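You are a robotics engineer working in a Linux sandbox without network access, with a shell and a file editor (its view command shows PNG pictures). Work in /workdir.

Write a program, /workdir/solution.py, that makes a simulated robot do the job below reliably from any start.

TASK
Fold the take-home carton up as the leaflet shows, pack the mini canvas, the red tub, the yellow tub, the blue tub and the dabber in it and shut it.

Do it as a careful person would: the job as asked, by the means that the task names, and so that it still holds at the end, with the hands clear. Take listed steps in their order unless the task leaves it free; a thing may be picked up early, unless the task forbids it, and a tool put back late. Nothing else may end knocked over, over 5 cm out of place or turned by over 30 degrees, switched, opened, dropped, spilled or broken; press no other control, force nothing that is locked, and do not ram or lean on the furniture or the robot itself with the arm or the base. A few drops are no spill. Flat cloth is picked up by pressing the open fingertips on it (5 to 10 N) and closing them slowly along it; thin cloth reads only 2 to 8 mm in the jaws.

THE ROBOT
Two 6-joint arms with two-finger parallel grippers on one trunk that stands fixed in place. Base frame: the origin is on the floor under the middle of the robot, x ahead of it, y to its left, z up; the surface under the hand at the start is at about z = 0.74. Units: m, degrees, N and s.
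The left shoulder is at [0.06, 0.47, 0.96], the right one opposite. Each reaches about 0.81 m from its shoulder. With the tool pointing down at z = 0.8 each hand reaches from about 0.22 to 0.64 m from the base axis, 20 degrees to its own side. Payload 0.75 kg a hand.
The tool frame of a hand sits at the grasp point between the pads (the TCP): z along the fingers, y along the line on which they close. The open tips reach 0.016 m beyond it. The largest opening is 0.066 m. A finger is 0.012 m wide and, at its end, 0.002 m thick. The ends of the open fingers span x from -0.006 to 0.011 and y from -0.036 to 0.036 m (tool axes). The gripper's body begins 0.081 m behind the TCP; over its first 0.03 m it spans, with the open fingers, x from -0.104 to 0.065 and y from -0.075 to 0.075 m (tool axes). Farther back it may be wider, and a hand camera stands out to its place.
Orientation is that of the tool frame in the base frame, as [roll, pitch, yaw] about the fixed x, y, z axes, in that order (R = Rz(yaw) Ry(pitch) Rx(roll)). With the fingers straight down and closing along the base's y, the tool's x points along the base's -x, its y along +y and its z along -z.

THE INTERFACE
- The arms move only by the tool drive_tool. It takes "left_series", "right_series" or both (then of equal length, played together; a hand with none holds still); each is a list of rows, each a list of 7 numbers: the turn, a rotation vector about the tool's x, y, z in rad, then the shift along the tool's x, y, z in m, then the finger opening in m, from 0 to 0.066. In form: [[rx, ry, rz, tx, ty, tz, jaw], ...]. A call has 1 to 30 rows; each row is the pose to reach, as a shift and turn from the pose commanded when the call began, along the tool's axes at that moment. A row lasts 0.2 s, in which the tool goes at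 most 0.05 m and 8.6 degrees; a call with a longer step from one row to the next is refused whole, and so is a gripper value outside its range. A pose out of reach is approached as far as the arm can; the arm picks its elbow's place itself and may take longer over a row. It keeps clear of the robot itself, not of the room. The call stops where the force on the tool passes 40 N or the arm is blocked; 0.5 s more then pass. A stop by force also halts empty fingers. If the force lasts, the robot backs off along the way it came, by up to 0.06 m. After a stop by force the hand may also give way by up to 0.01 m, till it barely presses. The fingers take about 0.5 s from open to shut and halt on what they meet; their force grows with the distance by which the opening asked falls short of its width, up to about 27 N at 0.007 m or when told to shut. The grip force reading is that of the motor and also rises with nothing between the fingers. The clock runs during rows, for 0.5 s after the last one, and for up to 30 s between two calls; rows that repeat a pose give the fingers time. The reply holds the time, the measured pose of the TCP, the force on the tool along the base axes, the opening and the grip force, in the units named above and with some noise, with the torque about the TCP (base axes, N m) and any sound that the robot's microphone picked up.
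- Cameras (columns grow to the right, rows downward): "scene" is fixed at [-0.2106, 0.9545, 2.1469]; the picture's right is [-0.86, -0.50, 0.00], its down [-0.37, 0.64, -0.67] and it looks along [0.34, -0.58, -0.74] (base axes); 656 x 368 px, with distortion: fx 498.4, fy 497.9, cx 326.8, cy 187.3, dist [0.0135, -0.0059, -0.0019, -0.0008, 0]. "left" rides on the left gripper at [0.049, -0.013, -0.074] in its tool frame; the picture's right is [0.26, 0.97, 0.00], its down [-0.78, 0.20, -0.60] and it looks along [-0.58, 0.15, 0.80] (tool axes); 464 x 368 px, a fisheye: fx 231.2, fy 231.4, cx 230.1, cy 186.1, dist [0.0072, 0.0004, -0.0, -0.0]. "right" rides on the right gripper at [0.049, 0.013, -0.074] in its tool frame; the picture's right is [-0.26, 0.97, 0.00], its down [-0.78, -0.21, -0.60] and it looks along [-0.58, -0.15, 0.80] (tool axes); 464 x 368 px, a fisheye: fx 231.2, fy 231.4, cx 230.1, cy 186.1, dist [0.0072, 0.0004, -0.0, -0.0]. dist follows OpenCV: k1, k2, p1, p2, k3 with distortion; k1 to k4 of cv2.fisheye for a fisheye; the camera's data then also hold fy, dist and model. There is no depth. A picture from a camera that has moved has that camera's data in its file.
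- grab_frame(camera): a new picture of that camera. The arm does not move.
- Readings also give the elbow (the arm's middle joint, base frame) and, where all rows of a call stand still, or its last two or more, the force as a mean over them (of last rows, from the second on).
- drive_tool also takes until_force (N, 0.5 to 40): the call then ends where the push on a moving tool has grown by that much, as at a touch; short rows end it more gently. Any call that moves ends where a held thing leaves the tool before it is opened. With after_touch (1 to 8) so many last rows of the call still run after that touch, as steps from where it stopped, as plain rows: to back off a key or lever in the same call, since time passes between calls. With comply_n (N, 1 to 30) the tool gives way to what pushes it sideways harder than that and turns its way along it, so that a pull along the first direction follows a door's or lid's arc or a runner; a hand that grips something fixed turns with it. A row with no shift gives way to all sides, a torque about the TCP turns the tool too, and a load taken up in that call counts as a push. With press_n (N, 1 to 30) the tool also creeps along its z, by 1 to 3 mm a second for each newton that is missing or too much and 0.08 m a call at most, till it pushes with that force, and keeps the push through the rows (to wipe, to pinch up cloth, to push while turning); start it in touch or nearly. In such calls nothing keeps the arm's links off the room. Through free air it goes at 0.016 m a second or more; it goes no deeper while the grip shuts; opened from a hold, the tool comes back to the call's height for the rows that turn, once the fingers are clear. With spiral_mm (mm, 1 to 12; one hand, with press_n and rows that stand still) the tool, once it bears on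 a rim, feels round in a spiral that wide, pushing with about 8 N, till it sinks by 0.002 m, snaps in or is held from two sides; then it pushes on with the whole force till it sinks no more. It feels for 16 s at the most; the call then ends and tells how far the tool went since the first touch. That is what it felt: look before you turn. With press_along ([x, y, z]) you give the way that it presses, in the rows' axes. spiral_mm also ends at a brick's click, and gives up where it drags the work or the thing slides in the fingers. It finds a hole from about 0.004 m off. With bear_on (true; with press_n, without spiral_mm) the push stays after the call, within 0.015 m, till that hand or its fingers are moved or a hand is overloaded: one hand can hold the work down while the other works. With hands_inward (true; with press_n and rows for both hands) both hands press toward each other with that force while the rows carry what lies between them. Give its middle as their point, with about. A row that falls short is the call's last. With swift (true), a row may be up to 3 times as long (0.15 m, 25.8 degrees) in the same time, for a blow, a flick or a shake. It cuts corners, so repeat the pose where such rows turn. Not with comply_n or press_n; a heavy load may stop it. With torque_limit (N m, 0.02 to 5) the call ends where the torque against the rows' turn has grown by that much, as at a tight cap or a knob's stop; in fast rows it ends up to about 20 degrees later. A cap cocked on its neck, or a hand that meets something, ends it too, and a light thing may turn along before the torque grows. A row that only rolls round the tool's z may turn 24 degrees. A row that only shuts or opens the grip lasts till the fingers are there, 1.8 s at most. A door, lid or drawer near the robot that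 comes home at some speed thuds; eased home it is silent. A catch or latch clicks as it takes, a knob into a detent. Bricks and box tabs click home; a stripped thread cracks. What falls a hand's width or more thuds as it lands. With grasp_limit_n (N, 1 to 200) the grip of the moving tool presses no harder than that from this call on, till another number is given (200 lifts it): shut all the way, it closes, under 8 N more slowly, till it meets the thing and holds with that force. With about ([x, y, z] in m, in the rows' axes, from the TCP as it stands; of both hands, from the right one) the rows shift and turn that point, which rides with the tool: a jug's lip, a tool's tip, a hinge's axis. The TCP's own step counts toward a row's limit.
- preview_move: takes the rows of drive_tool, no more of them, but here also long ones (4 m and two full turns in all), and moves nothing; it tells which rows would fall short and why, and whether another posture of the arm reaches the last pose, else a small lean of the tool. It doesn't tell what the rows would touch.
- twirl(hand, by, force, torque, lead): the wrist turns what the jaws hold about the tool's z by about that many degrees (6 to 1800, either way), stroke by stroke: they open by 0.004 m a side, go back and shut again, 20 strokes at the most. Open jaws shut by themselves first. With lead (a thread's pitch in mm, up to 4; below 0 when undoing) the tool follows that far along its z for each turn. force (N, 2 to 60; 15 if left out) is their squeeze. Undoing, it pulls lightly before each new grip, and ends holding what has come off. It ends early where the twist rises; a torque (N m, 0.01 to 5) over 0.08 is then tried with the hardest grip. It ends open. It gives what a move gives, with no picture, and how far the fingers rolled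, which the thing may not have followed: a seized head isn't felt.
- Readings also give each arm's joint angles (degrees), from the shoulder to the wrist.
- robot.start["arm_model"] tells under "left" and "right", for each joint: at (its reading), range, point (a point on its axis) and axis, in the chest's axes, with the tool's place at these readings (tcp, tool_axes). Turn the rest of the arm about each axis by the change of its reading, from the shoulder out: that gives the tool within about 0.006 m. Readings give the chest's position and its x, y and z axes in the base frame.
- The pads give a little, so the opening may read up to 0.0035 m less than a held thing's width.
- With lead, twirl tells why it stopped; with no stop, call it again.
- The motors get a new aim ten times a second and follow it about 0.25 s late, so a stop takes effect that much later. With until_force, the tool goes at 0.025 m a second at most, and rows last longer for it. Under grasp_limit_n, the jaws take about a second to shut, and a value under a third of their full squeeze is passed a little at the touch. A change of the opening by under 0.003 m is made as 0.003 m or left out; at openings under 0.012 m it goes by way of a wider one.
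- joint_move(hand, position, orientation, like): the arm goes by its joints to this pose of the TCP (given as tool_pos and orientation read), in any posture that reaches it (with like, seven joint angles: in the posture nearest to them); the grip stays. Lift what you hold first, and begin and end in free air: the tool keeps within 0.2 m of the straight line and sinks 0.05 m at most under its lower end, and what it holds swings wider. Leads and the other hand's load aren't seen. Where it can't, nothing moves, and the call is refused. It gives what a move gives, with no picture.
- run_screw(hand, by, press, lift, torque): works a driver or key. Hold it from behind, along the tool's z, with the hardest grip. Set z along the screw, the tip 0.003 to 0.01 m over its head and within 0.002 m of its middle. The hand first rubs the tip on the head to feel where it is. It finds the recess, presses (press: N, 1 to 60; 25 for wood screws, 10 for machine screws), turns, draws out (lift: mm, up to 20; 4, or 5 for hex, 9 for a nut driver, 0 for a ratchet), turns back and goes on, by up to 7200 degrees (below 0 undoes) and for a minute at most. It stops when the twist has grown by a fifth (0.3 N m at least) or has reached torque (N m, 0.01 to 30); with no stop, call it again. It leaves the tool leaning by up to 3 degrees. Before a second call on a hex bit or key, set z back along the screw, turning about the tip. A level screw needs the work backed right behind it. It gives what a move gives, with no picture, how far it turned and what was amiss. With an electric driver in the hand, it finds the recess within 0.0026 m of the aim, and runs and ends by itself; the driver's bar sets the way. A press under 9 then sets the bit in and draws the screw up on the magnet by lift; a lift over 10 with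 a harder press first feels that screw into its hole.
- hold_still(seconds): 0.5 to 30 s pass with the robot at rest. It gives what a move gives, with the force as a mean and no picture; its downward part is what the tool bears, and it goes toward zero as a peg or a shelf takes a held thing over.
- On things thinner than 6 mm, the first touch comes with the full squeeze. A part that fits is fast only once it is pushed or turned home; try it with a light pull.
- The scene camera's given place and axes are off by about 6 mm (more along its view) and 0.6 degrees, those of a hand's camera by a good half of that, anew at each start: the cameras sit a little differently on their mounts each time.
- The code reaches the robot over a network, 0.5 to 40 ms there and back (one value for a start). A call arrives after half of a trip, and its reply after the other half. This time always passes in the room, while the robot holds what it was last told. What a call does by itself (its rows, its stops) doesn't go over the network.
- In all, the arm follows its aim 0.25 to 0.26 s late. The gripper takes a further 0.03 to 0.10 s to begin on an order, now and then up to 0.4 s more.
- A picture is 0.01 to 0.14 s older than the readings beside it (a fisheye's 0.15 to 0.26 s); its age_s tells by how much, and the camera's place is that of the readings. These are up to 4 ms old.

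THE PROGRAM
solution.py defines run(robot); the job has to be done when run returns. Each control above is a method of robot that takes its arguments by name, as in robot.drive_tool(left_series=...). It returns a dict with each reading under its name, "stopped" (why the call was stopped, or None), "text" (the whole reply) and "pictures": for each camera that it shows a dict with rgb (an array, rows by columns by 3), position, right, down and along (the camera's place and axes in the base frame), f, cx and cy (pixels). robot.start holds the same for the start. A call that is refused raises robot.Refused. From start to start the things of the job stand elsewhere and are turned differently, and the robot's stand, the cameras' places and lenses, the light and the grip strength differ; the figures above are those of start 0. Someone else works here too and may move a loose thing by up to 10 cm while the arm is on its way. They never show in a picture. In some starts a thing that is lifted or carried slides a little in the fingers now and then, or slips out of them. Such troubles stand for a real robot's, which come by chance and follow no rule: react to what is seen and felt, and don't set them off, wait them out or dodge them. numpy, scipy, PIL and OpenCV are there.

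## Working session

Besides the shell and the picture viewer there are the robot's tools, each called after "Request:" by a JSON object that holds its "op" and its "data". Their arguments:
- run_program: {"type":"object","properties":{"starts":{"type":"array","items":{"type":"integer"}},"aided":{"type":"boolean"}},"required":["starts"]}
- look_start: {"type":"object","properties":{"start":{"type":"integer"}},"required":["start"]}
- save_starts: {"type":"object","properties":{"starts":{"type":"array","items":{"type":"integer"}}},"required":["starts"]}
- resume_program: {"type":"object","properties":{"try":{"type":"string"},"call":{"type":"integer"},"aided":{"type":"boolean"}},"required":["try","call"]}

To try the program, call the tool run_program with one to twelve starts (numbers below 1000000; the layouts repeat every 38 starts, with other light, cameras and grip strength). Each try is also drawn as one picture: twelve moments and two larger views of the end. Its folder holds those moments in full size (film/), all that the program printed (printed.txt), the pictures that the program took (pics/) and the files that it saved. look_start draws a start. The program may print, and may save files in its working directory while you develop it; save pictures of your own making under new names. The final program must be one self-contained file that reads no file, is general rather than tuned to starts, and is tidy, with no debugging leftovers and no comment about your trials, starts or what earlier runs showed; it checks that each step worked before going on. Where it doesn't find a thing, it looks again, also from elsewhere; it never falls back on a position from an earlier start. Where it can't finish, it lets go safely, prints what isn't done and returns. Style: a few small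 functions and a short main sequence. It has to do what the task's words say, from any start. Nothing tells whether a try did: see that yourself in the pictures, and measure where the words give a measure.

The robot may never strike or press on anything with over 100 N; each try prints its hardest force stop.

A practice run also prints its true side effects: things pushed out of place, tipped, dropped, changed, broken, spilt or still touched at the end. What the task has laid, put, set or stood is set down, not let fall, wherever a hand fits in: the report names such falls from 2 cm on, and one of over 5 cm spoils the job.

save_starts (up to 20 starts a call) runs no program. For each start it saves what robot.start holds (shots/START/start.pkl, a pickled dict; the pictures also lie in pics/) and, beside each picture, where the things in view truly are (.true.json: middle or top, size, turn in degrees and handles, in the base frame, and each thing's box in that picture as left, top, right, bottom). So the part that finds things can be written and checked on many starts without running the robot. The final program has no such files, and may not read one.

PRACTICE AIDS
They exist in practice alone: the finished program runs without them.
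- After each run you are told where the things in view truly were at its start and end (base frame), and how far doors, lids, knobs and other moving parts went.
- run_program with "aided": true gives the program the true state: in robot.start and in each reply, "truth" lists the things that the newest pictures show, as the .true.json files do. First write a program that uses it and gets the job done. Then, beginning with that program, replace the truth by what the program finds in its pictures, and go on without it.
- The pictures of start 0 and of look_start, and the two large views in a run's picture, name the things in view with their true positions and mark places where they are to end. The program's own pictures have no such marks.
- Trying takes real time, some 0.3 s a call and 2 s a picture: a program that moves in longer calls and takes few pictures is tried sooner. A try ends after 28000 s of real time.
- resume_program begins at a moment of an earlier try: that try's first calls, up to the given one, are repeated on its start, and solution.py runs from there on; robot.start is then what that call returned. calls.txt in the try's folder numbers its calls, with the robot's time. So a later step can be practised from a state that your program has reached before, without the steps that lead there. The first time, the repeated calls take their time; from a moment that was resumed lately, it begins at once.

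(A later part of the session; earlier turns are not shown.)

```bash
cd /workdir; cat src/09_fold.py
```

```text
# ---------------------------------------------------------------- Folding
# Each action first plans and yields its score; only if it is taken further does it move the arms. Before it touches the
# carton it tells the rig which crease angles it may leave behind.

CREASE_MOMENT = 170.
OVERBEND = dict(side=149, front=141, wing=172, flap=114)


def moment(angle, rest):
    """What it takes, in N mm, to hold a crease at an angle."""
    return CREASE_MOMENT * np.clip((angle - rest) / (14 + max(rest, 0) / 1.5), 0, 1)


def span(name):
    return SPAN[name.rstrip('LR')]


def expect(rig, name, *angles, **others):
    rig.outcomes = [{name: angle, **others} for angle in angles]


def moved(move, row, push=STILL):
    return move @ row[0], row[1], move[:3, :3] @ row[2] + push


def swung(rig, name, row, angle):
    """A row carried round a crease that lies on the table."""
    carton = rig.belief.carton()
    point, turn = apply(carton, PANELS[name][1]), rot(carton[:3, :3] @ PANELS[name][2], angle)
    return moved(pose(turn, point - turn @ point), row)


def grip_row(st, radius, gap=0., clear=0.):
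    """The fingers on both faces of a standing flap."""
    angle = st.rig.angle(st.name)
    p = (radius + clear) * way(angle)
    return st.row(0, p.real, p.imag - 1.4, gap, angle - 90)


def slide(rig, target):
    """Puts a fingertip into two opposite notches of the flat blank, and takes it over the table between them."""
    notches = {'left': ('back', -104, 54.5, 8.5, 17), 'right': ('front', 94.6, 57.7, 13, 9)}

    def row(st, out, height, force=0.):
        _, along, seat, dx, dy = notches[st.hand]
        k = st.along / along
        return st.row(0, seat + out * dx, height, 0, y=k * out * dy, push=-force * np.array([0.84, 0.54 * k, 1]))

    def stance(hand, k, beside=()):
        def path(st): return [moved(m, row(st, 0.5, 0)) for m in (np.eye(4), target @ inv(rig.belief.carton()))]
        st = choose(rig, hand, notches[hand][0], path, [k * notches[hand][1]], (0, -12, -24, -34), (-30, -15, 0, 15, 30), 0.08, beside)
        before, after = (apply(T, TIP)[0] - rig.near_edge for T, _, _ in path(st))
        st.score -= 30 * (before < 0.01 and after > max(-0.01, before))
        return st, path(st)

    pairs = [(right, stance('left', k, rows)[0]) for k in (1, -1) for right, rows in [stance('right', k)]]
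    both = max(pairs, key=lambda pair: min(st.score for st in pair))
    yield min(st.score for st in both) if max(rig.belief.angles().values()) < 25 else -np.inf
    approach(rig, {st: (row(st, 1, 0), 50) for st in both})
    rig.enter({st.hand: row(st, 1, 10) for st in both}, 0.003)
    rig.outcomes = [{}]
    rig.drive({st.hand: [row(st, 1, -2.8, 0.5), row(st, 0.5, -2.8, 1.5), row(st, 0, -2.8, 2)] for st in both})
    move = target @ inv(rig.belief.carton())
    drag = {hand: unit((move @ rig.wanted(hand) - rig.wanted(hand))[:3, 3]) for hand in HANDS}
    rig.drive({st.hand: [moved(move, row(st, 0, -2.8, 2), drag[st.hand])] for st in both}, 0.012, 2.5)
    rig.belief = rig.belief.placed(target)
    rig.drive({st.hand: [moved(move, row(st, *at)) for at in ((0.25, -1), (0.7, 4), (0.7, 15))] for st in both})


def carry(rig, target):
    """Takes the carton by a standing side and draws it over the table."""
    def path(st):
        move, held = target @ inv(rig.belief.carton()), grip_row(st, 26)
        over = [moved(raised(m, 3), held) for m in (np.eye(4), move)] + [moved(move, held)]
        return [grip_row(st, 26, 30)], [held] * 2, over, [moved(move, grip_row(st, 26, 30, clear)) for clear in (0, 40)]

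    st = max((choose(rig, hand, name, lambda st: sum(path(st), []), [along], cost=0.05) for name in ('sideL', 'sideR') if rig.angle(name) > 55
              for hand, along in (('right', 20), ('left', 45))), key=lambda st: st.score)
    yield st.score
    approach(rig, {st: (path(st)[0][0], 40)})
    first, grip, over, off = path(st)
    st.enter(first[0])
    rig.outcomes = [{}]
    rig.drive({st.hand: grip}, grasp_limit_n=16)
    rig.drive({st.hand: over}, 0.015, 3)
    rig.belief = rig.belief.placed(target)
    rig.drive({st.hand: off})


def free_edge(rig, name):
    """How far a flap's free edge is from its crease, and at what angle. The front wall's is that of its lip."""
    parts = ('front', 'top', 'inner') if name == 'front' else (name,)
    edge = sum(span(part) * way(rig.angle(*parts[:k + 1])) for k, part in enumerate(parts))
    return abs(edge), np.angle(edge, deg=True)


def edge_row(st, angle, overlap=0., inward=0., up=0., down=0., back=0., lift=0.):
    """The outer finger against a flap's cut edge, with the tip by overlap below it. inward and up push in the flap's axes."""
    edge = (free_edge(st.rig, st.name)[0] - 1.4j) * way(max(0, angle))
    push = (-inward + 1j * up) * way(angle) - 1j * down
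    x = edge.real + back + overlap * np.tan(np.radians(max(-12, angle - 90)))
    return st.row(1, x, edge.imag - 1.4 - overlap + lift, 62, push=np.array([push.real, 0, push.imag]))


def swing_up(team, name, top, strength):
    """Sets the fingertip against a flap's edge, as far under it as the table allows, and takes it up. The soft arm lags behind,
    so it lifts the harder the more it lags. Tells whether the edge has stayed on the finger."""
    st, (length, start) = team.worker, np.maximum(free_edge(team.rig, name), 0)
    height = length * sind(start)

    def at(angle, inward=1., up=0., **place):
        inward *= strength * np.interp(angle, [8, 25, 45, 70, 90], [10, 8, 5.5, 2, 0] if top > 45 else [11, 11, 10, 9, 9]) * (48 / length) ** 0.5
        return edge_row(st, angle, np.interp(angle, [48, 85], [min(13, height), 13]), inward, up + moment(angle, start) / length, **place)

    st.enter(at(start, 0, back=5, lift=4))
    down = 3.5 * (height < 8)
    team.work([at(start, 0, down=share * down, back=back) for share, back in ((0.5, 4), (1, 3))])
    team.work([at(start, inward, down=down, back=back) for inward, back in ((0, -1), (0.7, 0), (1, 0), (1, 0))], tag='edge')
    slowly = (0.3, 0.6, 1, 1.4, 1.9, 2.5, 3.3, 4.5, 6, 8, 11, 14, 17) if top < 45 else (0.5, 1.5, 3, 5, 8) if down else (1, 4, 8)
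    team.work([at(start, down=share * down) for share in (0.65, 0.3, 0) if down] + [at(start + more) for more in slowly], tag='up')
    angle, up = start + slowly[-1], 0.
    for _ in range(12):
        miss = team.miss() / way(angle)
        if angle >= top and miss.imag < 5 or miss.real > 16:
            break
        up = np.clip(up + 0.25 * miss.imag, -2, 5)
        *_, angle = angles = np.linspace(angle, min(top, angle + np.clip(17 - 40 * miss.imag / length, 3, 20)), 4 if top > 45 else 6)[1:]
        team.work([at(angle, up=up) for angle in angles], tag=f'up {angle:.0f} {up:.1f}')
    return miss.real <= 16


def lift(rig, name, hand, alongs, hold):
    """Stands a flap up with a fingertip. A flat one is first raised by friction on its cut edge, so that it stays off the table."""
    team = Team(rig, hand, name, lambda st: [edge_row(st, angle, angle / 8, 6 * cosd(angle)) for angle in (0, 45, 98)], alongs, hold,
                tilts=(-7,), leans=(-16, -8, 0, 8, 16), cost=0.6)
    yield min(team.score, next(lay(rig, name, hand, alongs, hold))) if name == 'sideR' else team.score
    st = team.worker
    team.begin(edge_row(st, 0, back=5, lift=5), reading=28)
    for strength in (1, 1.1, 1.2):
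        st.enter(edge_row(st, 0, back=8, lift=7))
        st.look(guesses=rig.outcomes or [{}], shift=0.004)
        length, start = free_edge(rig, name)
        top = 98 if length * sind(start) > 3.5 else 42
        expect(rig, name, max(start, 1), 10, 20, *[32, 45, 58] * (top > 45))
        if swing_up(team, name, top, strength * (1, 1.05, 0.85)[rig.tried['lift'] % 3]) and top > 45:
            rig.wait(1.5)
            return team.work([st.row(1, 12, length - 6, 62), st.row(1, length / 2, length + 14, 62), st.row(1, length + 8, length + 10, 62)])
        team.work([edge_row(st, 30, 0, 5), edge_row(st, 22, back=5), edge_row(st, 18, back=16)])


def lay(rig, name, hand, alongs, hold):
    """Presses a raised flap over with the back of the shut fingers, so far that it springs back to where it is wanted."""
    length, top = span(name), OVERBEND[name.rstrip('LR')] + 3 * (name == 'flap') * min(3, rig.tried['lay'])

    def path(st, start):
        def at(angle, load=1., back=0., lift=0.):
            tilt = np.clip((angle - 80) / 2, max(st.tilt, -12), 18)
            face = max(angle, 112 + tilt)
            p = (length - 1.4j) * way(angle) - np.interp(angle, [90, 130], [17, 9]) * way(face) + 2.2 * sind(face)
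            force = load * moment(angle, start) / length / cosd(face - angle) * np.interp(angle, [125, 135], [1, 1.25])
            return st.row(-1, p.real + back, p.imag - 1.4 + lift, 0, tilt - st.tilt, force * np.array([-sind(face), 0, cosd(face)]))
        return at(start, 0, 8), [at(angle) for angle in (*steps(start, top, 11), top)], [at(0.8 * top, 0.4), at(0.58 * top, 0), at(0.52 * top, 0, 6, 25)]

    team = Team(rig, hand, name, lambda st: path(st, 50)[1], alongs, hold, tilts=(-10, 0))
    yield team.score
    team.begin(path(team.worker, rig.angle(name))[0])
    first, over, back = path(team.worker, rig.angle(name))
    team.worker.enter(first)
    ears = {ear + name[-1]: -13 for ear in ('fear', 'bear') if name.startswith('side')}
    expect(rig, name, 8, 45, 63, 83, 96, **ears)
    team.work(over, 4, tag='lay')
    rig.wait(1 if name.startswith('wing') and not rig.tried['lay'] else 3.5)
    team.work(back)


def fold_ear(rig, name, hand, height=21):
    """The inner finger walks an ear round its crease. A back ear is then squeezed against its side wall, to clear the back wall's way;
    a front ear is left to spring against the front wall."""
    side, squeezes = 'side' + name[-1], 4 * (name.startswith('bear') or rig.tried['fold_ear'] > 1 and rig.angle(name) > 30)
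    along = 93.3 if name.startswith('bear') else -93.3
    on = Y * np.sign(along) * (1 if name[-1] == 'R' else -1)

    def path(st):
        wall, start = rig.angle(side), rig.angle(name)
        up, out = np.array([cosd(wall), 0, sind(wall)]), np.array([sind(wall), 0, -cosd(wall)])

        def at(angle, load=1., lift=0.):
            radius, face = np.interp(angle, [0, 70, 130], [47, 39, 37]), cosd(angle) * out + sind(angle) * on
            p = (height + lift) * up + radius * (cosd(angle) * on - sind(angle) * out) + face * (1.4 + st.bulge(-1, -face, 44 - height))
            force = -load * 0.3 * moment(angle, start) / radius * (face if angle < 95 else 1.3 * on)
            return st.row(-1, p[0], p[2] - 1.4, np.clip(4 - p @ out + np.interp(angle, [70, 110], [15, 0]), 12, 66), push=force, y=p[1])

        inside = height * up - 5 * out
        pinch = [st.row(-1, inside[0], inside[2] - 1.4, 7, y=-31 * on[1], jaw=0)] * 2 if squeezes else []
        return [at(start - 14, 0)] + [at(angle) for angle in steps(start, 135, 13)], pinch, [at(135, 0.7), at(110, 0.3), at(68, 0), at(62, 0, 35)]

    def prop(st): return 1.4 + st.bulge(1, X, 46 / cosd(st.lean)) - 47 * cosd(84)

    team = Team(rig, hand, side, lambda st: sum(path(st)[:2], []), [along], (side, [-k * along for k in (0.6, 0.35, 0.8)], prop), (0, -15, 12),
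                tilts=(-15, -8, 0), leans=(-42, *LEANS, 42))
    yield team.score
    team.begin(path(team.worker)[0][0])
    around, pinch, back = path(team.worker)
    team.worker.enter(around[0])
    rig.state('enter', hand) #dev
    expect(rig, name, -8, 20, 45, 68, 88, **{side: rig.angle(side)})
    team.work(around[1:], 6, tag=name)
    for _ in range(squeezes):
        team.work(pinch, grasp_limit_n=16, tag='pinch')
        if team.arm.gap < 0.002 or team.arm.grip > 12:
            break
    rig.wait(1.5)
    team.work(back)


def crease_lip(rig):
    """Takes the lip of the half raised front wall by its faces, pushes the wall down on the table by it and bends it over."""
    def path(st):
        def at(wall, lip, gap=0., clear=0., down=0., tilt=None):
            p = (SPAN['front'] - 2) * way(wall) + clear * way(wall + lip)
            return st.row(0, p.real, p.imag - 1.4, gap, (wall + lip - 90 if tilt is None else tilt) - st.tilt, -down * Z)
        wall, lip, end = rig.angle('front'), rig.angle('top', 'inner'), st.tilt + 90
        first = max(wall + lip, 60)
        around = [at(wall, lip, 50, clear, tilt=first - 90) for clear in (64, 0)]
        bend = [at(angle, first - angle, down=4) for angle in np.linspace(wall, 8, 5)] + [at(7, angle - 7, down=5) for angle in np.linspace(first, end, 5)]
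        return (around, [at(wall, lip, tilt=first - 90)] * 2, bend,
                [at(8, 0.7 * end, down=4)] + [at(32, 0.52 * end, *off) for off in ((0, 0), (44, 0), (44, 58))])

    st = max((choose(rig, hand, 'front', lambda st: sum(path(st), []), [0], (26, 18), (0, -8, 8, -18, 18)) for hand in HANDS), key=lambda st: st.score)
    yield st.score
    approach(rig, {st: (path(st)[0][0], 10)})
    (over, first), grip, bend, off = path(st)
    st.enter(over)
    st.enter(first)
    rig.outcomes = [dict(front=front, top=top, inner=inner) for front, top, inner in ((16, 52, 2), (16, 28, 2), (16, 75, 2), (38, 52, 2), (40, 5, 2))]
    rig.drive({st.hand: grip}, grasp_limit_n=14)
    rig.state('grip', st.hand) #dev
    rig.drive({st.hand: bend[:5]})
    rig.state('down', st.hand) #dev
    rig.drive({st.hand: bend[5:]})
    rig.state('bend', st.hand) #dev
    rig.wait(3)
    rig.drive({st.hand: off})


def raised_row(row, mm):
    return raised(row[0], mm), *row[1:]


def lip_row(st, wall, lip, overlap, tilt, gap, inward=0., down=0., back=0.):
    """The inner fingertip on the outside of what hangs on a wall (the front's lip or the lid), by overlap short of its end.
    The outer one stands by gap behind the wall; with no gap the fingers are shut."""
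    top, length = (SPAN['top'], SPAN['inner']) if st.name == 'front' else (0, SPAN['lid'])
    edge, slope = SPAN[st.name] * way(wall) + top * way(wall + lip / 2) + (length - 1.4j) * way(wall + lip), max(wall + lip, 112 + tilt)
    p = edge - min(overlap, (edge.imag - 2) / max(sind(slope), 0.01)) * way(slope) + back
    gap = 0 if gap is None else np.clip(gap + (1.4 + (p * way(-wall)).imag) / sind(wall - tilt), 0, 64)
    return st.row(-1, p.real, p.imag - 1.4, gap, tilt, np.array([-inward, 0, -down]))


# Arguments of lip_row: wall, lip, overlap, tilt, gap, inward, down.
RAISE = [(30, 20, 22, -45, None, 0.5, 0), (55, 12, 22, -45, None, 0.5, 0), (72, 10, 30, -48, None, 0.5, 0), (78, 10, 100, -50, None, 1, 0),
         (80, 10, 158, -50, None, 2, 0), (89, 10, 162, -50, None, 3, 0)]
AJAR = 66
TRAY = dict.fromkeys(('sideL', 'sideR', 'fearL', 'fearR', 'front', 'top', 'inner'), 90)
CLOSED = dict.fromkeys(('bearL', 'bearR', 'back', 'lid', 'wingL', 'wingR', 'flap'), 90)


def wall_row(st, angle, load=1., back=0.):
    """The shut fingers behind the top of the front wall."""
    top = (SPAN['front'] - 1.4j) * way(angle)
    p = top - min(11, top.imag - 2) * way(max(angle, 66)) + back
    force = load * moment(angle, st.rig.angle('front')) / 42 * 1j * way(max(angle, 55))
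    return st.row(-1, p.real, p.imag - 1.4, 0, -46, np.array([force.real, 0, force.imag]))


def roll_row(st, wall, lip, gap=0, jam=0., press=0., load=1., back=0., nearer=0.):
    overlap, tilt, inward, down = (np.interp(wall + lip, [100, 148, 170, 197, 215], column)
                                   for column in ([19, 19, 21, 25, 17], [-44, -56, -42, -18, -6], [1, 3, 0, 0, 1], [0, 1.5, 4, 7, 6]))
    return lip_row(st, wall, lip, overlap + nearer, tilt, gap, load * max(jam, inward), load * down + press, back)


def roll_path(st, nearer=0.):
    """The inner finger turns the lip over and presses the ears down with it, which stands the sides up. The outer one jams them
    with the wall, so that the lip can let the ears spring back. Then the inner one rolls the lip down and hooks its edge."""
    wall, lip = max(32, st.rig.angle('front')), st.rig.angle('top', 'inner')
    hook = [st.row(-1, -29.6, z, 31, push=np.array([-1, 0, -down]), jaw=30) for z, down in ((20, 6), (10, 6), (1, 4), (0, 3))]
    if lip > 135:
        return [st.row(-1, -38, z, 50) for z in (60, 28)], [], hook
    turn = [roll_row(st, wall, lip, 30, load=0, back=back) for back in (-12j * way(wall + lip), 0)]
    turn += [roll_row(st, angle, lip + more, gap) for angle, more, gap in ((58, 8, 26), (68, 14, 18), (76, 16, 9), (80, 19, 2)) if angle > wall]
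    seat = [roll_row(st, angle, lip, 0, jam, press, nearer=nearer) for angle, lip, jam, press in
            ((82, 86, 0, 0), (83, 99, 0, 2), (84, 107, 0, 4), (87, 108, 2, 4), (90, 106, 8, 4), (90, 102, 9, 2))]
    seat += [roll_row(st, 90, lip, 0, jam) for lip, jam in ((84, 10), (64, 10), (64, 10), (80, 9), (95, 6), (112, 3))]
    return turn, seat, [roll_row(st, 90, 125)] + hook


def roll_front(rig):
    """Stands the front wall up, rolls it over the ears and squeezes it till its tabs click into their slots."""
    team = Team(rig, 'right', 'front', lambda st: sum(roll_path(st), []), [0], ('front', [0, -20, 20, -40, 40], 150), later=TRAY, leans=(-18, -8, 0, 8))
    yield team.score
    st, arm = team.worker, team.arm
    def astride(z, gap, down=0.): return st.row(0, -3.4, z, gap, push=-down * Z)

    def squeeze(jaw):
        team.work([st.row(1, 1.4, 0, max(9.6, arm.gap * 1000 - 3), push=-2 * Z, jaw=jaw)] * 2, grasp_limit_n=200, tag=f'jaw {jaw:.1f}')
        return arm.gap * 1000

    team.begin(roll_path(st)[0][0])
    for more in (0, 6):
        wall, lip = rig.angle('front'), dict(top=rig.angle('top'), inner=rig.angle('inner'))
        if wall < 32 - more / 2:
            rig.drive({st.hand: [raised_row(wall_row(st, wall, 0, 45), mm) for mm in (85, 30)]})
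            st.enter(wall_row(st, wall, 0, 14))
            expect(rig, 'front', 16, 30, 44, **lip)
            team.work([wall_row(st, angle) for angle in (*steps(wall, 90 + more, 10), 90 + more)], 4, tag='wall')
            rig.wait(2.5)
            team.work([wall_row(st, 60, 0), wall_row(st, 45, 0, 15), raised_row(wall_row(st, 45, 0, 20), 50)])
            st.look(guesses=rig.outcomes, shift=0.005)
    (first, *turn), seat, hook = roll_path(st)
    st.enter(first)
    rig.outcomes = [dict(zip(('front', 'top', 'inner'), angles)) for angles in ((80, 78, 65), (60, 70, 28), (54, 60, 5), (35, 35, 2), (12, 25, 0))]
    team.work(turn, 2, tag='over')
    for _ in range(3):
        team.work(seat, 2, tag='over')
        if team.miss().imag > -6 or not seat:
            break
        seat = roll_path(st, 9)[1]
    team.work(hook, 2, tag='over')
    team.work([st.row(1, 1.4, 0, jaw, push=-2 * Z) for jaw in (25, 20, 16)], tag='pinch')
    while arm.gap > 0.0091 and arm.jaw > 0.002:
        squeeze(arm.jaw * 1000 - 3.1)
    if 7 < min(squeeze(jaw) for jaw in min(8.6, arm.gap * 1000) + np.array([0.4, -2.8, 0.4])) < 10.5:
        rig.outcomes.append(TRAY)
        rig.tried['squeezed'] += 1
    team.work([astride(0, 14, 2), astride(0, 24, 2), astride(4, 24), astride(50, 30), astride(85, 66)], tag='up')
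    if rig.locked:
        return
    st.look(guesses=rig.outcomes, shift=0.005)
    if rig.angle('front', 'top', 'inner') > 250:
        st.enter(astride(58, 0))
        team.work([astride(49, 0, 4)])
        bear(rig, st.hand, 30)
        team.work([astride(50, 0), astride(60, 0)])


def lift_lid(rig, top=56):
    """Takes the lid's flap and lifts the lid by it, pulling it straight, so that it stays off the table."""
    def path(st):
        grip = grip_row(st, 20)
        up = [swung(rig, 'back', (*grip[:2], 2.5 * st.frame[:3, 0]), angle) for angle in (*np.linspace(4, top, 9), 0.7 * top, 0.4 * top)]
        return [grip_row(st, 20, 30, 45), grip_row(st, 20, 30)], [grip] * 2, up, [swung(rig, 'back', grip_row(st, 20, 34, clear), 0.4 * top) for clear in (0, 0, 50)]

    team = Team(rig, 'left', 'flap', lambda st: sum(path(st), []), [0], ('sideL', [-30, -10], 91))
    yield team.score
    team.begin(path(team.worker)[0][0], 10, 18)
    around, grip, up, off = path(team.worker)
    for row in around:
        team.worker.enter(row)
    rig.outcomes = [dict(back=back, lid=lid, flap=rig.angle('flap')) for back, lid in ((0, 0), (10, -2), (5, 12), (20, 0))]
    team.work(grip, grasp_limit_n=12, tag='grip')
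    team.work(up, tag='lid')
    team.work(off)


def lid_path(st):
    """The shut fingers get under the lid's end, slide down to its crease as it rises, and press the back wall against its ears."""
    wall, lid = st.rig.angle('back'), st.rig.angle('lid')
    behind_flap = 18 + SPAN['flap'] * max(0, cosd(wall + lid + st.rig.angle('flap')))
    rows = [lip_row(st, wall, lid, 22, -45, None, back=back) for back in (behind_flap, 0)]
    return rows + [lip_row(st, *row) for row in RAISE if row[0] + row[1] > wall + lid + 2]


def raise_back(rig):
    """Stands the back wall up against its ears, and lets it come back as far as it will."""
    team = Team(rig, 'left', 'back', lid_path, [0], ('sideL', [-30, -10], 91), later=dict(back=90, lid=30), leans=(0, *LEANS))
    yield team.score
    st = team.worker
    team.begin(lid_path(st)[0], 50, 18)
    first, *rows = lid_path(st)
    st.enter(first)
    rig.outcomes = [dict(back=back, lid=lid) for back, lid in ((46, 2), (35, 18), (36, 0), (20, 15), (8, 35), (10, 0))]
    team.work(rows, 3, tag='raise')
    rig.wait(2.5)
    team.work([lip_row(st, *at, -45, None) for at in ((80, 8, 150), (72, 8, 80), (55, 6, 40))] + [st.row(-1, 190, 170, 0, -45), st.row(-1, 190, 240, 0, -35)])


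def lid_row(st, lid, down=0., inward=0., clear=0., gap=64, wall=90):
    """The inner fingertip on the lid, and the outer one behind the back wall."""
    p = 46.6 * way(wall) + (np.interp(lid, [AJAR, 90], [54, 50]) - 1.4j) * way(wall + lid) + clear * (1 + 1j)
    return st.row(-1, p.real, p.imag, gap, np.interp(lid, [38, AJAR], [-45, -37]), np.array([-inward, 0, -down]))


def swing_path(st):
    """Brings the lid over till it is ajar, with the fingers astride its crease. Only a lid that already stands up leaves them room
    to be open from the start."""
    wall, lid = st.rig.angle('back'), max(38, st.rig.angle('lid'))
    if st.rig.angle('back', 'lid') > 84:
        rows = [lid_row(st, st.rig.angle('lid'), clear=24, wall=wall)]
        rows += [lid_row(st, lid, inward - 1, inward, wall=angle) for angle, inward in np.linspace((wall, 1), (90, 3), 5)]
    else:
        rows = lid_path(st) + [lip_row(st, 90, lid - 8, 145, -46, None, 2.5, 1)] + [lid_row(st, lid, 2.5, 2, gap=gap) for gap in (0, 64)]
    return rows + [lid_row(st, angle, 3, 1.5) for angle in np.linspace(lid, AJAR, 4)[1:]]


def before_wall(st, x, z=38, gap=0):
    return st.row(1, x, z, gap, -45)


def watching(st):
    """A row from which the hand's camera sees the whole front of the carton."""
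    T, jaw, push = before_wall(st, 70, 90, 66)
    return shifted(T, 0.05 * T[:3, 0]), jaw, push


def tuck_row(st, lid, flap, radius=30, push=0., down=0.):
    """The back of the shut fingers on the outside of the lid's flap."""
    p = SPAN['lid'] * way(90 - lid) - 193 + 46.6j + (radius + 3.5j) * way(90 - lid - flap)
    return st.row(1, p.real, p.imag, 0, -34, np.array([-push, 0, -down]))


def tuck(rig, front, back):
    """The right hand presses the flap in and takes it down behind the front wall, while the left one backs the carton."""
    lid, rest = rig.angle('back', 'lid') - 90, rig.angle('flap')
    front.enter(tuck_row(front, lid, rest - 22, 32))
    rig.state('first', 'right', 'left') #dev
    rig.drive({'right': [tuck_row(front, lid, *at) for at in ((rest, 32), (85, 37, 2.5), (102, 41, 4))]}, 0.012)
    rig.state('tuck', 'right', 'left', both=1) #dev
    for part in ([(max(lid, 73), 114, 36, 7, 0.5)], [(78, 112, 32, 7.5, 1), (81, 109, 30, 7.5, 2), (82, 108, 30, 6, 3)]):
        rig.arm['right'].catch_up(0.5, 1)
        rig.drive({'right': [tuck_row(front, *at) for at in part], 'left': [lid_row(back, AJAR + at[0] - lid, 3 + at[4], at[3]) for at in part]}, 0.012)
        rig.state('tuck', 'right', 'left', both=1) #dev
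        if (rig.tool('right') - rig.wanted('right'))[2, 3] > 0.009:
            raise Upset('the flap has met the top of the front wall')
        rig.arm['left'].catch_up(0.5, 1)
    rig.outcomes += [CLOSED, dict(back=88, lid=82, flap=rest)]
    rig.drive({'right': [tuck_row(front, 82, 104, 30, 3, 3)] * 2, 'left': [lid_row(back, 86, 9, 3)] * 2})
    rig.state('tuck', 'right', 'left', both=1) #dev
    rig.drive({'right': [before_wall(front, -7, 52), before_wall(front, 10, 62), watching(front)], 'left': [lid_row(back, 84, 5, push) for push in (3, 1, 0)]})
    rig.state('in', 'right', 'left') #dev


def shut(rig, _):
    """The left hand swings the lid over, while the right one backs the carton; the flap is tucked in, and the lid pressed home.
    The flap springs against the front wall, and that keeps the lid shut."""
    def look(*guesses):
        rig.belief = rig.belief.guessing(dict(back=89), 1).guessing(dict(flap=rest), 3)
        rig.check(*HANDS, guesses=guesses, shift=0.004)
        for st in (front, back):
            st.locate(rig.belief.frames())

    leans = (0, -8, 8, -18, 18)
    front = choose(rig, 'right', 'front', lambda st: [before_wall(st, 2), watching(st), tuck_row(st, AJAR, 50), tuck_row(st, 83, 108, push=9)], [0], leans=leans)
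    back = choose(rig, 'left', 'back', lambda st: swing_path(st) + [lid_row(st, 90, 10)], [0], leans=leans, later=CLOSED)
    yield min(front.score, back.score)
    approach(rig, {front: (before_wall(front, 8), 40), back: (swing_path(back)[0], 50)})
    (first, *rows), rest = swing_path(back), rig.angle('flap')
    rig.enter({'right': before_wall(front, 8), 'left': first})
    front.enter(before_wall(front, 2.5))
    rig.outcomes = [dict(back=wall, lid=lid, flap=rest) for wall, lid in ((72, 70), (52, 52), (48, 35), (44, 12))]
    for k in range(0, len(rows), 3):
        rig.drive({'left': rows[k:k + 3]})
        rig.state('swing', 'left', 'right') #dev
        if (rig.tool('left') - rig.wanted('left'))[2, 3] > 0.012:
            rig.drive({'left': [lid_row(back, 40, clear=clear) for clear in (0, 10, 40)]})
            raise Upset('the lid is blocked')
        rig.arm['left'].catch_up(0.4, 1)
    rig.drive({'right': [before_wall(front, 25), watching(front)], 'left': [lid_row(back, AJAR, down) for down in (3.5, 0.5)]})
    look(*(dict(lid=AJAR + more) for more in (-14, -7, 0, 7, 15)))
    mark(rig, 'ajar') #dev
    if 48 < rig.angle('lid') < 77:
        tuck(rig, front, back)
        look(dict(lid=85, flap=92), dict(lid=77, flap=85), dict(lid=80, flap=50))
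    if rig.angle('lid', 'flap') > 160:
        rig.drive({'left': [lid_row(back, 90, 6), lid_row(back, 90, 10)]})
        rig.state('home', 'left') #dev
        rig.wait(5)
    rig.drive({'left': [lid_row(back, min(88, rig.angle('lid')), clear=clear) for clear in (3, 15, 45)]})
    rig.state('off', 'left') #dev
```

```bash
cd /workdir; cat src/11_job.py; cat src/08_plan.py
```

```text
# ---------------------------------------------------------------- The job

GOOD, MOVE_COST, HOPELESS = 4, 2.5, -14

# For each flap the hand that folds it. Then, for lifting it and for laying it over: places along the crease for that hand,
# places for the other hand, and how far inside the crease that one holds.
FLAPS = dict(side=('right', ([-15], [-15, 0, 15], 134), ([-45, -60, -25], [40, 20, 60], 114)),
             wing=('left', ([220], [205, 190], 132), ([280, 295, 260], [195, 215, 175], 108)),
             flap=('left', ([0], [0, -20, 20], 145), ([0], [0], 145)),
             front=('right', ([0], [0, -20, 20], 140), ([-30, -45, -10], [55, 35, 75], 120)))


def stand(rig, name):
    """The next action toward standing a flap up."""
    hand, *places = FLAPS[name.rstrip('LR')]
    action, (alongs, *hold) = (lay, places[1]) if rig.angle(name) > 38 else (lift, places[0])
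    return action(rig, name, hand, alongs, (name, *hold))


def turn_in(rig, name):
    return fold_ear(rig, name, 'right' if name.startswith('fear') else 'left')


def make_front(rig, name):
    wall, lip = rig.angle(name), rig.angle('top', 'inner')
    if wall + lip < 36:
        return stand(rig, name)
    return crease_lip(rig) if lip < 42 - 6 * rig.tried['crease_lip'] else roll_front(rig)


def make_back(rig, name):
    return lift_lid(rig) if rig.angle(name, 'lid') < 5 and rig.tried['lift_lid'] < 2 + rig.tried['raise_back'] else raise_back(rig)


def stood(rig, name): return rig.angle(name) + 10 * (max(rig.angle(ear + name[-1]) for ear in ('fear', 'bear')) > 30)
def rolled(rig, name): return bool(rig.locked) or rig.tried['squeezed'] > 2 and rig.angle(name, 'top', 'inner') > 250
def lifted(rig, name): return rig.angle(name, 'lid')
def packed(rig, name): return name in rig.things and in_carton(rig, rig.things[name])
def closed(rig, name): return min(rig.angle('back', name) - 90, rig.angle('back') + 4, rig.angle('flap') + 50)


# A step takes actions till its progress reaches aim, or after some repeats least. It is taken up again if its progress
# falls below keep before its stage is over. home is where the carton best lies for it.
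Step = collections.namedtuple('Step', 'what name action progress aim least keep home')
STAGES = [[*(Step('the sides', name, stand, stood, 76, 70, 68, (0.39, -0.11, 5)) for name in ('sideR', 'sideL')),
           *(Step('the ears', name, turn_in, Rig.angle, 60, 55, 45, (0.385, -0.07, 6)) for name in ('fearR', 'fearL')),
           *(Step('the ears', name, turn_in, Rig.angle, 84, 76, 0, (0.385, -0.07, 6)) for name in ('bearR', 'bearL')),
           Step('the front wall', 'front', make_front, rolled, 1, 1, 0, (0.4, -0.08, 0))],
          [*(Step('the wings', name, stand, Rig.angle, 88, 85, 80, (0.39, -0.135, -1)) for name in ('wingR', 'wingL')),
           Step('the flap', 'flap', stand, Rig.angle, 55, 50, 40, (0.39, -0.135, -1)),
           *(Step('the back wall', name, turn_in, Rig.angle, 80, 74, 70, (0.385, -0.085, 0)) for name in ('bearR', 'bearL'))],
          [Step('the back wall', 'back', make_back, lifted, 34, 28, 0, (0.385, -0.085, 0))],
          [Step('the ' + name, name, pack, packed, 1, 1, 1, (0.385, -0.085, 0)) for name in PLACES],
          [Step('the lid', 'lid', shut, closed, 85, 83, 0, (0.385, -0.085, 0))]]


def survey(rig):
    """Finds the blank, the table's edge and the boards."""
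    views = views_from(rig, STATIONS[1]) + views_from(rig, STATIONS[0])
    for hand, camera in rig.camera.items():
        camera.tint = table_tint([view for view in views if view.hand == hand])
    T = find(views[:2], carton_shape({}), np.array([0.43, -0.1, TABLE_Z]), 0.2, range(-48, 49, 4), 0.005)[1]
    rig.belief = rig.belief.placed(T)
    if not rig.adopt(views, [rig.belief]):
        recover(rig)
    rig.near_edge, rig.far_edge = table_edge(views), max(rig.far_edge, rig.belief.points()[:, 0].max() + 0.01)
    for view in views[2:]:
        score, T = find([view], [('board', BOARD)], [0.48, 0, TABLE_Z] + 0.41 * OUTWARD[view.hand], 0.22, range(0, 180, 6), 0.004)
        print(f' board {score:.2f}', T[:2, 3].round(3), round(yaw_of(T)), 'edge', round(rig.near_edge, 3)) #dev
        rig.boards += [T] * int(score > 0.25)


def suspected(rig, T):
    """The states in which the last action may have left a carton that lies at about T."""
    loose = rig.belief.placed(T, 0.008).guessing(rig.belief.angles(), 2.5)
    return [loose.guessing(outcome).guessing(rig.locked, 1.5) for outcome in (*filter(None, rig.outcomes), {})]


def recover(rig):
    """Gets both hands clear, and finds the carton again from one station after another."""
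    rig.retreat()
    for station in STATIONS[1:] + STATIONS[:1]:
        try:
            views, was = views_from(rig, station), rig.belief.carton()
        except Upset:
            rig.retreat()
            continue
        T = find(views, carton_shape(rig.belief.angles()), was[:3, 3], 0.15, yaw_of(was) + np.arange(-48, 49, 4), 0.005)[1]
        if rig.adopt(views, suspected(rig, was) + suspected(rig, T)):
            return
    raise GaveUp("the carton can't be made out")


def review(rig):
    """Lifts the hands off the carton and looks at what has become of it."""
    for hand in sorted(HANDS, key=lambda hand: norm(rig.arm[hand].push)):
        rig.withdraw([hand])
    views = rig.views(HANDS)
    if not rig.adopt(views, suspected(rig, rig.belief.carton())):
        raise Upset('the carton does not look as expected')
    before = rig.belief.angles() #dev
    rig.belief = rig.belief.mended(views, rig.locked)
    for n in HINGES: abs(before[n] - rig.angle(n)) > 6 and print('MENDED', n, round(before[n]), round(rig.angle(n)), rig.truth.get(n, {}).get('now')) #dev


def perform(rig, plan):
    rig.doing = plan.__name__
    try:
        next(plan, None)
        if rig.outcomes:
            review(rig)
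    except Upset as why:
        print('UPSET', rig.robot.n, why) #dev
        recover(rig)
    rig.report() #dev
    rig.tried[rig.doing] += 1
    rig.outcomes = []


def rating(rig, plan):
    rig.doing = plan.__name__
    return next(plan)


def move_carton(rig, target):
    return (carry if max(rig.angle('sideL'), rig.angle('sideR')) > 55 else slide)(rig, target)


def better_place(rig, step, score):
    """A place near the step's home where its next action would go clearly better than here, if there is one.
    Where room is short, the card may nudge a board."""
    real, here = rig.belief, rig.belief.carton()
    card, home = apply(inv(here), real.points()[::5]), np.array([max(step.home[0], rig.near_edge + 0.09), *step.home[1:]])
    def at(cell): return on_table(*home + np.multiply(cell, [0.02, 0.02, 10]))
    def fits(T): return T[0, 3] > rig.near_edge + 0.05 and apply(T, card)[:, 0].max() < rig.far_edge
    def crowding(T): return max(0, 6 - min(rig.off_boards(apply(between(here, T, t), card)) for t in (0.6, 1))) / 5

    prices = {cell: crowding(at(cell)) for cell in itertools.product(range(-2, 4), range(-5, 6), range(-3, 4)) if fits(at(cell))}
    cells, values, best = [cell for cell in prices if prices[cell] < 4.5], {}, (0, 0, 0)
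    while cells and len(values) < (10 if max(score, values.get(best, score)) > -1 else 30) and values.get(best, -np.inf) < GOOD:
        cell = min(cells, key=lambda cell: norm(np.subtract(cell, best)) + 0.3 * norm(cell) + 0.4 * prices[cell])
        cells.remove(cell)
        rig.belief = real.placed(at(cell))
        value, rig.belief = rating(rig, step.action(rig, step.name)) - prices[cell], real
        values[cell] = min(value, rating(rig, move_carton(rig, at(cell))) + GOOD) if value > score + MOVE_COST else value
        best = max(values, key=values.get)
    print(f' here {score:.1f};', *(f'{cell} {value:.1f}'.replace(', ', ',') for cell, value in values.items())) #dev
    return at(best) if values.get(best, -np.inf) > score + MOVE_COST else None


def attempt(rig, step):
    """Takes a step's next action, after moving the carton if the arms can't do it well where it lies."""
    for may_move in (True, True, False):
        mark(rig, step) #dev
        plan = step.action(rig, step.name)
        score = rating(rig, plan)
        target = better_place(rig, step, score) if may_move and score < GOOD - MOVE_COST else None
        if target is None:
            break
        move = move_carton(rig, target)
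        rating(rig, move)
        print('MOVE', move.__name__, target[:2, 3].round(3), round(yaw_of(target))) #dev
        perform(rig, move)
    if score < HOPELESS:
        raise GaveUp(f'the hands have no way to get at {step.what}')
    print('ACT', step.name, plan.__name__, round(score, 1)) #dev
    perform(rig, plan)


def work_through(rig, stage):
    """Works at the first step of a stage that is not done, or has come undone, till none is left."""
    tried = collections.defaultdict(collections.Counter)
    while True:
        step = next((step for step in stage if step.progress(rig, step.name) < rig.bars.get(step, step.aim)), None)
        rig.bars.update({done: done.keep for done in stage[:stage.index(step) if step else None]})
        if step is None:
            return
        rig.tried = tried[step]
        if rig.tried['attempts'] >= 20:
            raise GaveUp(f'{step.what} failed time after time')
        rig.tried['attempts'] += 1
        attempt(rig, step)
        rig.bars[step] = np.interp(rig.tried[rig.doing], [1, 3], [step.aim, step.least])


def stand_back(rig):
    """Puts back whatever is still held, and parks the hands."""
    try:
        for hand, arm in rig.arm.items():
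            if arm.load:
                rig.travel({hand: raised(arm.load.taken_at, 50)})
                set_down(rig, hand, arm.load.taken_at)
        rig.withdraw()
        rig.travel({})
    except Upset:
        rig.retreat()


def run(robot):
    rig = Rig(robot)
    try:
        survey(rig)
        for stage in STAGES:
            work_through(rig, stage)
            rig.locked = TRAY
    except (GaveUp, Upset) as why:
        to_do = (step.what for stage in STAGES for step in stage if rig.bars.get(step) != step.keep)
        print(f'Stopped: {why}. Not done:', ', '.join(dict.fromkeys(to_do)))
    stand_back(rig)
# ---------------------------------------------------------------- Choosing how the hands stand

LEANS = (-30, -18, -8, 8, 18, 30)
FRAIL = ('fearR', 'fearL', 'bearR', 'bearL', 'wingR', 'wingL')


class Stance:
    """A hand astride a crease. Places are in mm: x outward from the crease, y along it, z up from the parent panel.
    The hand leans along the crease and tilts across it; side says which finger is the outer one."""

    def __init__(self, rig, hand, name, along, lean, tilt, side):
        self.rig, self.hand, self.name, self.along, self.lean, self.tilt, self.side = rig, hand, name, along, lean, tilt, side
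        self.key, self.frame, self.score = (rig.doing, hand, name, lean, side), None, -np.inf

    def locate(self, panels):
        parent, point, axis, _ = PANELS[self.name]
        out = np.cross(Z, axis)
        self.frame = panels[NAMES.index(parent)] @ pose(np.column_stack([out, -axis, Z]), point + abs(axis) * self.along / 1000 + Z * CARD / 2)

    def look(self, **doubts):
        self.rig.check(self.hand, **doubts)
        self.locate(self.rig.belief.frames())

    def enter(self, row):
        self.rig.enter({self.hand: row})

    def axes(self, tilt=0.):
        return rot(Y, -self.tilt - tilt) @ rot(X, self.lean) @ downward(self.side * X)

    def row(self, finger, x, z, gap, tilt=0., push=STILL, y=0., jaw=None):
        """Puts the inner (-1) or outer (1) fingertip, or their middle (0), at a place; tilt leans the wrist inward."""
        R = self.axes(tilt)
        corner = TIP + [-0.0049 * np.clip(R[2, 0] * 12, -1, 1), finger * self.side * gap / 2000, 0]
        return self.frame @ pose(R, np.array([x, y, z]) / 1000 - R @ corner), max(0, gap if jaw is None else jaw) / 1000, self.frame[:3, :3] @ push

    def bulge(self, finger, toward, depth):
        """How far the finger's last stretch stands out from its tip in a direction."""
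        R = self.axes()
        foot = 3.7 - 4.9 * np.clip(R[2, 0] * 12, -1, 1)
        corners = [(x - foot, finger * self.side * y, -d) for d in (0, depth) for x in (-1.2 - .346 * d, 8.6 + .209 * d) for y in (.092 * d, 2.2 + .406 * d)]
        return (corners @ R.T @ toward).max()


def some(rows):
    return [rows[k] for k in sorted({round(k) for k in np.linspace(0, len(rows) - 1, 6)})]


def strained(hand, row):
    """The pose that has to be commanded for a row's push."""
    q = solve(hand, row[0])
    return chain(hand, q + row[2] @ jacobian(hand, q)[3:, :6] / STIFFNESS)[0]


def ease(hand, rows):
    """A score for how far these rows keep the arm from its limits; it is good above 4 and doubtful below 0."""
    play = comfort(hand, [row[0] for row in rows])
    return min(15, play, 4 * play - 9)


def finger_room(rig, T, gap, card):
    """The least distance in mm from the fingers to the boards, the robot's stand and some points of the card."""
    tips, shanks = fingertips(T, gap), fingertips(shifted(T, -0.07 * T[:3, 2]), gap + 0.04)
    stand = self_room(np.vstack([tips, shanks]), np.array([0.006, 0.006, 0.03, 0.03]), ())
    return min(rig.off_boards(tips) - 6, stand, 1000 * norm(card[:, None] - apply(T, [-0.025 * Z, -0.045 * Z])).min(initial=1) - 15)


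def choose(rig, hand, name, path, alongs, tilts=(0,), leans=LEANS, cost=0.12, beside=(), later=None, clear_of=()):
    """The stance in which a path leaves the arm the most play, beside the other hand's rows and with the fingers clear of some panels.
    Early places and tilts, small leans and untried stances are preferred."""
    panels, hurdles = rig.belief.frames(), rig.belief.guessing(later or {}).frames()
    card = rig.belief.points()[np.isin(EDGE_PANEL, [NAMES.index(panel) for panel in clear_of])]
    commanded = [balls(other(hand), strained(other(hand), row)) for row in beside]
    beside, best, bar = [balls(other(hand), row[0]) for row in beside], None, -np.inf
    for along, tilt, lean, side in itertools.product(alongs, tilts, sorted(leans, key=abs), (1, -1)):
        stance = Stance(rig, hand, name, along, lean, tilt, side)
        price, stale = cost * abs(lean) + min(2, 20 * cost) * tilts.index(tilt) + abs(along - alongs[0]) / 20, 2 * min(2, rig.tried[stance.key])
        if 15 - price - stale < bar:
            continue
        stance.locate(panels)
        rows = path(stance)
        price += abs(solve(hand, rows[0][0]) - rig.arm[hand].q).max() / 100
        stance.score = ease(hand, rows) - price
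        for row in some(rows):
            if stance.score - stale > bar:
                room = min(rig.room(hand, row[0], hurdles, beside), finger_room(rig, *row[:2], card), self_room(*balls(hand, strained(hand, row)), commanded) + 8)
                stance.score = min(stance.score, room / 2 - price)
        if stance.score - stale > bar:
            best, bar = stance, stance.score - stale
    return best


def approach(rig, places):
    """Brings the open hands over the first rows of their stances, by so many mm, and checks the carton from there."""
    rig.tried.update(stance.key for stance in places)
    print(' stances', *[f'{s.name} {s.hand[0]} along {s.along:.0f} lean {s.lean} tilt {s.tilt} side {s.side} score {s.score:.1f};' for s in places]) #dev
    rig.travel({stance.hand: rig.above(row[0], height) for stance, (row, height) in places.items()})
    rig.check(*(stance.hand for stance in places))
    for stance in places:
        stance.locate(rig.belief.frames())


def bear(rig, hand, reading):
    """Presses down where a hand stands till the arm's force reading is about that."""
    arm = rig.arm[hand]
    for _ in range(4):
        force = max(2, norm(arm.push))
        more = np.clip(0.6 * (reading - norm(arm.force)), -3, min(7, 22 - force))
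        if abs(more) < 1.5:
            break
        rig.drive({hand: [(None, arm.jaw, -(force + more) * Z)]})


def brace(row, force):
    """The holding hand's push against the working hand's row."""
    return -force * Z - 0.7 * row[2] * [1, 1, 0]


class Team:
    """One hand works at a crease while the shut fingertips of the other hold the carton down on the table.
    hold gives a crease, places along it and a distance inside it for that hand."""

    def __init__(self, rig, hand, name, path, alongs, hold, hold_tilts=(0, 15, -15, 30, -30, 42, -42), later=None, **ranges):
        self.rig, self.hand, self.arm, self.force = rig, hand, rig.arm[hand], 0.
        self.inside = hold[2] if callable(hold[2]) else lambda stance: hold[2]

        def worker(beside): return choose(rig, hand, name, path, alongs, beside=beside, later=later, **ranges)

        def holder(rows, beside):
            push = brace(max(rows, key=lambda row: norm(row[2][:2])), 10)
            def spot(stance): return [(*stance.row(1, -self.inside(stance), 0, 0)[:2], push)]
            stance = choose(rig, other(hand), hold[0], spot, hold[1], hold_tilts, (-42, -30, -15, 0, 15, 30, 42), 0.03, beside, later, FRAIL)
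            return stance, spot(stance)

        def worse(pair): return min(stance.score for stance in pair)

        alone, pairs = path(worker(())), []
        for beside in (some(alone), ()):
            if not pairs or worse(pairs[0]) < 4:
                first = worker(holder(alone, beside)[1])
                second, spot = holder(path(first), some(path(first)))
                pairs.append((first if first.score > 5 else worker(spot), second))
        self.worker, self.holder = max(pairs, key=worse)
        self.score = min(self.worker.score, self.holder.score, 500 * (apply(self.held()[0], TIP)[0] - rig.near_edge - 0.006))

    def held(self, height=0., force=0.):
        return self.holder.row(1, -self.inside(self.holder), height, 0, push=-force * Z)

    def begin(self, row, height=40, reading=25):
        """Brings the working hand over its first row, presses the carton down and looks where that has left it."""
        rig, hand = self.rig, self.holder.hand
        approach(rig, {self.worker: (row, height), self.holder: (self.held(), 65)})
        rig.drive({hand: [self.held(35), self.held(8), self.held(0, 4)]}, jaws_first=True, grasp_limit_n=200)
        if (rig.tool(hand) - self.held()[0])[2, 3] > 0.009:
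            raise Upset('the holding hand has landed on an edge')
        bear(rig, hand, reading)
        self.force = norm(rig.arm[hand].push)
        self.worker.look(shift=0.006)

    def miss(self):
        """How far the working hand is short of its aim, in mm: outward as the real part, upward as the imaginary one."""
        x, _, z = (apply(self.rig.wanted(self.hand), TIP) - apply(self.rig.tool(self.hand), TIP)) @ self.worker.frame[:3, :3]
        return 1000 * complex(x, z)

    def work(self, rows, every=99, tag='', **options):
        """Drives the working hand under load, so many rows at a time, and braces the carton against it."""
        for k in range(0, len(rows), every):
            if k and norm(self.arm.force) < 22:
                self.arm.catch_up(0.7, 3)
            part = rows[k:k + every]
            braced = [(None, 0, brace(row, self.force)) for row in part]
            self.rig.drive({self.hand: part, self.holder.hand: braced}, **options)
            if tag: self.rig.state(tag, self.hand, self.holder.hand) #dev
        self.arm.trim = np.zeros(6)
```

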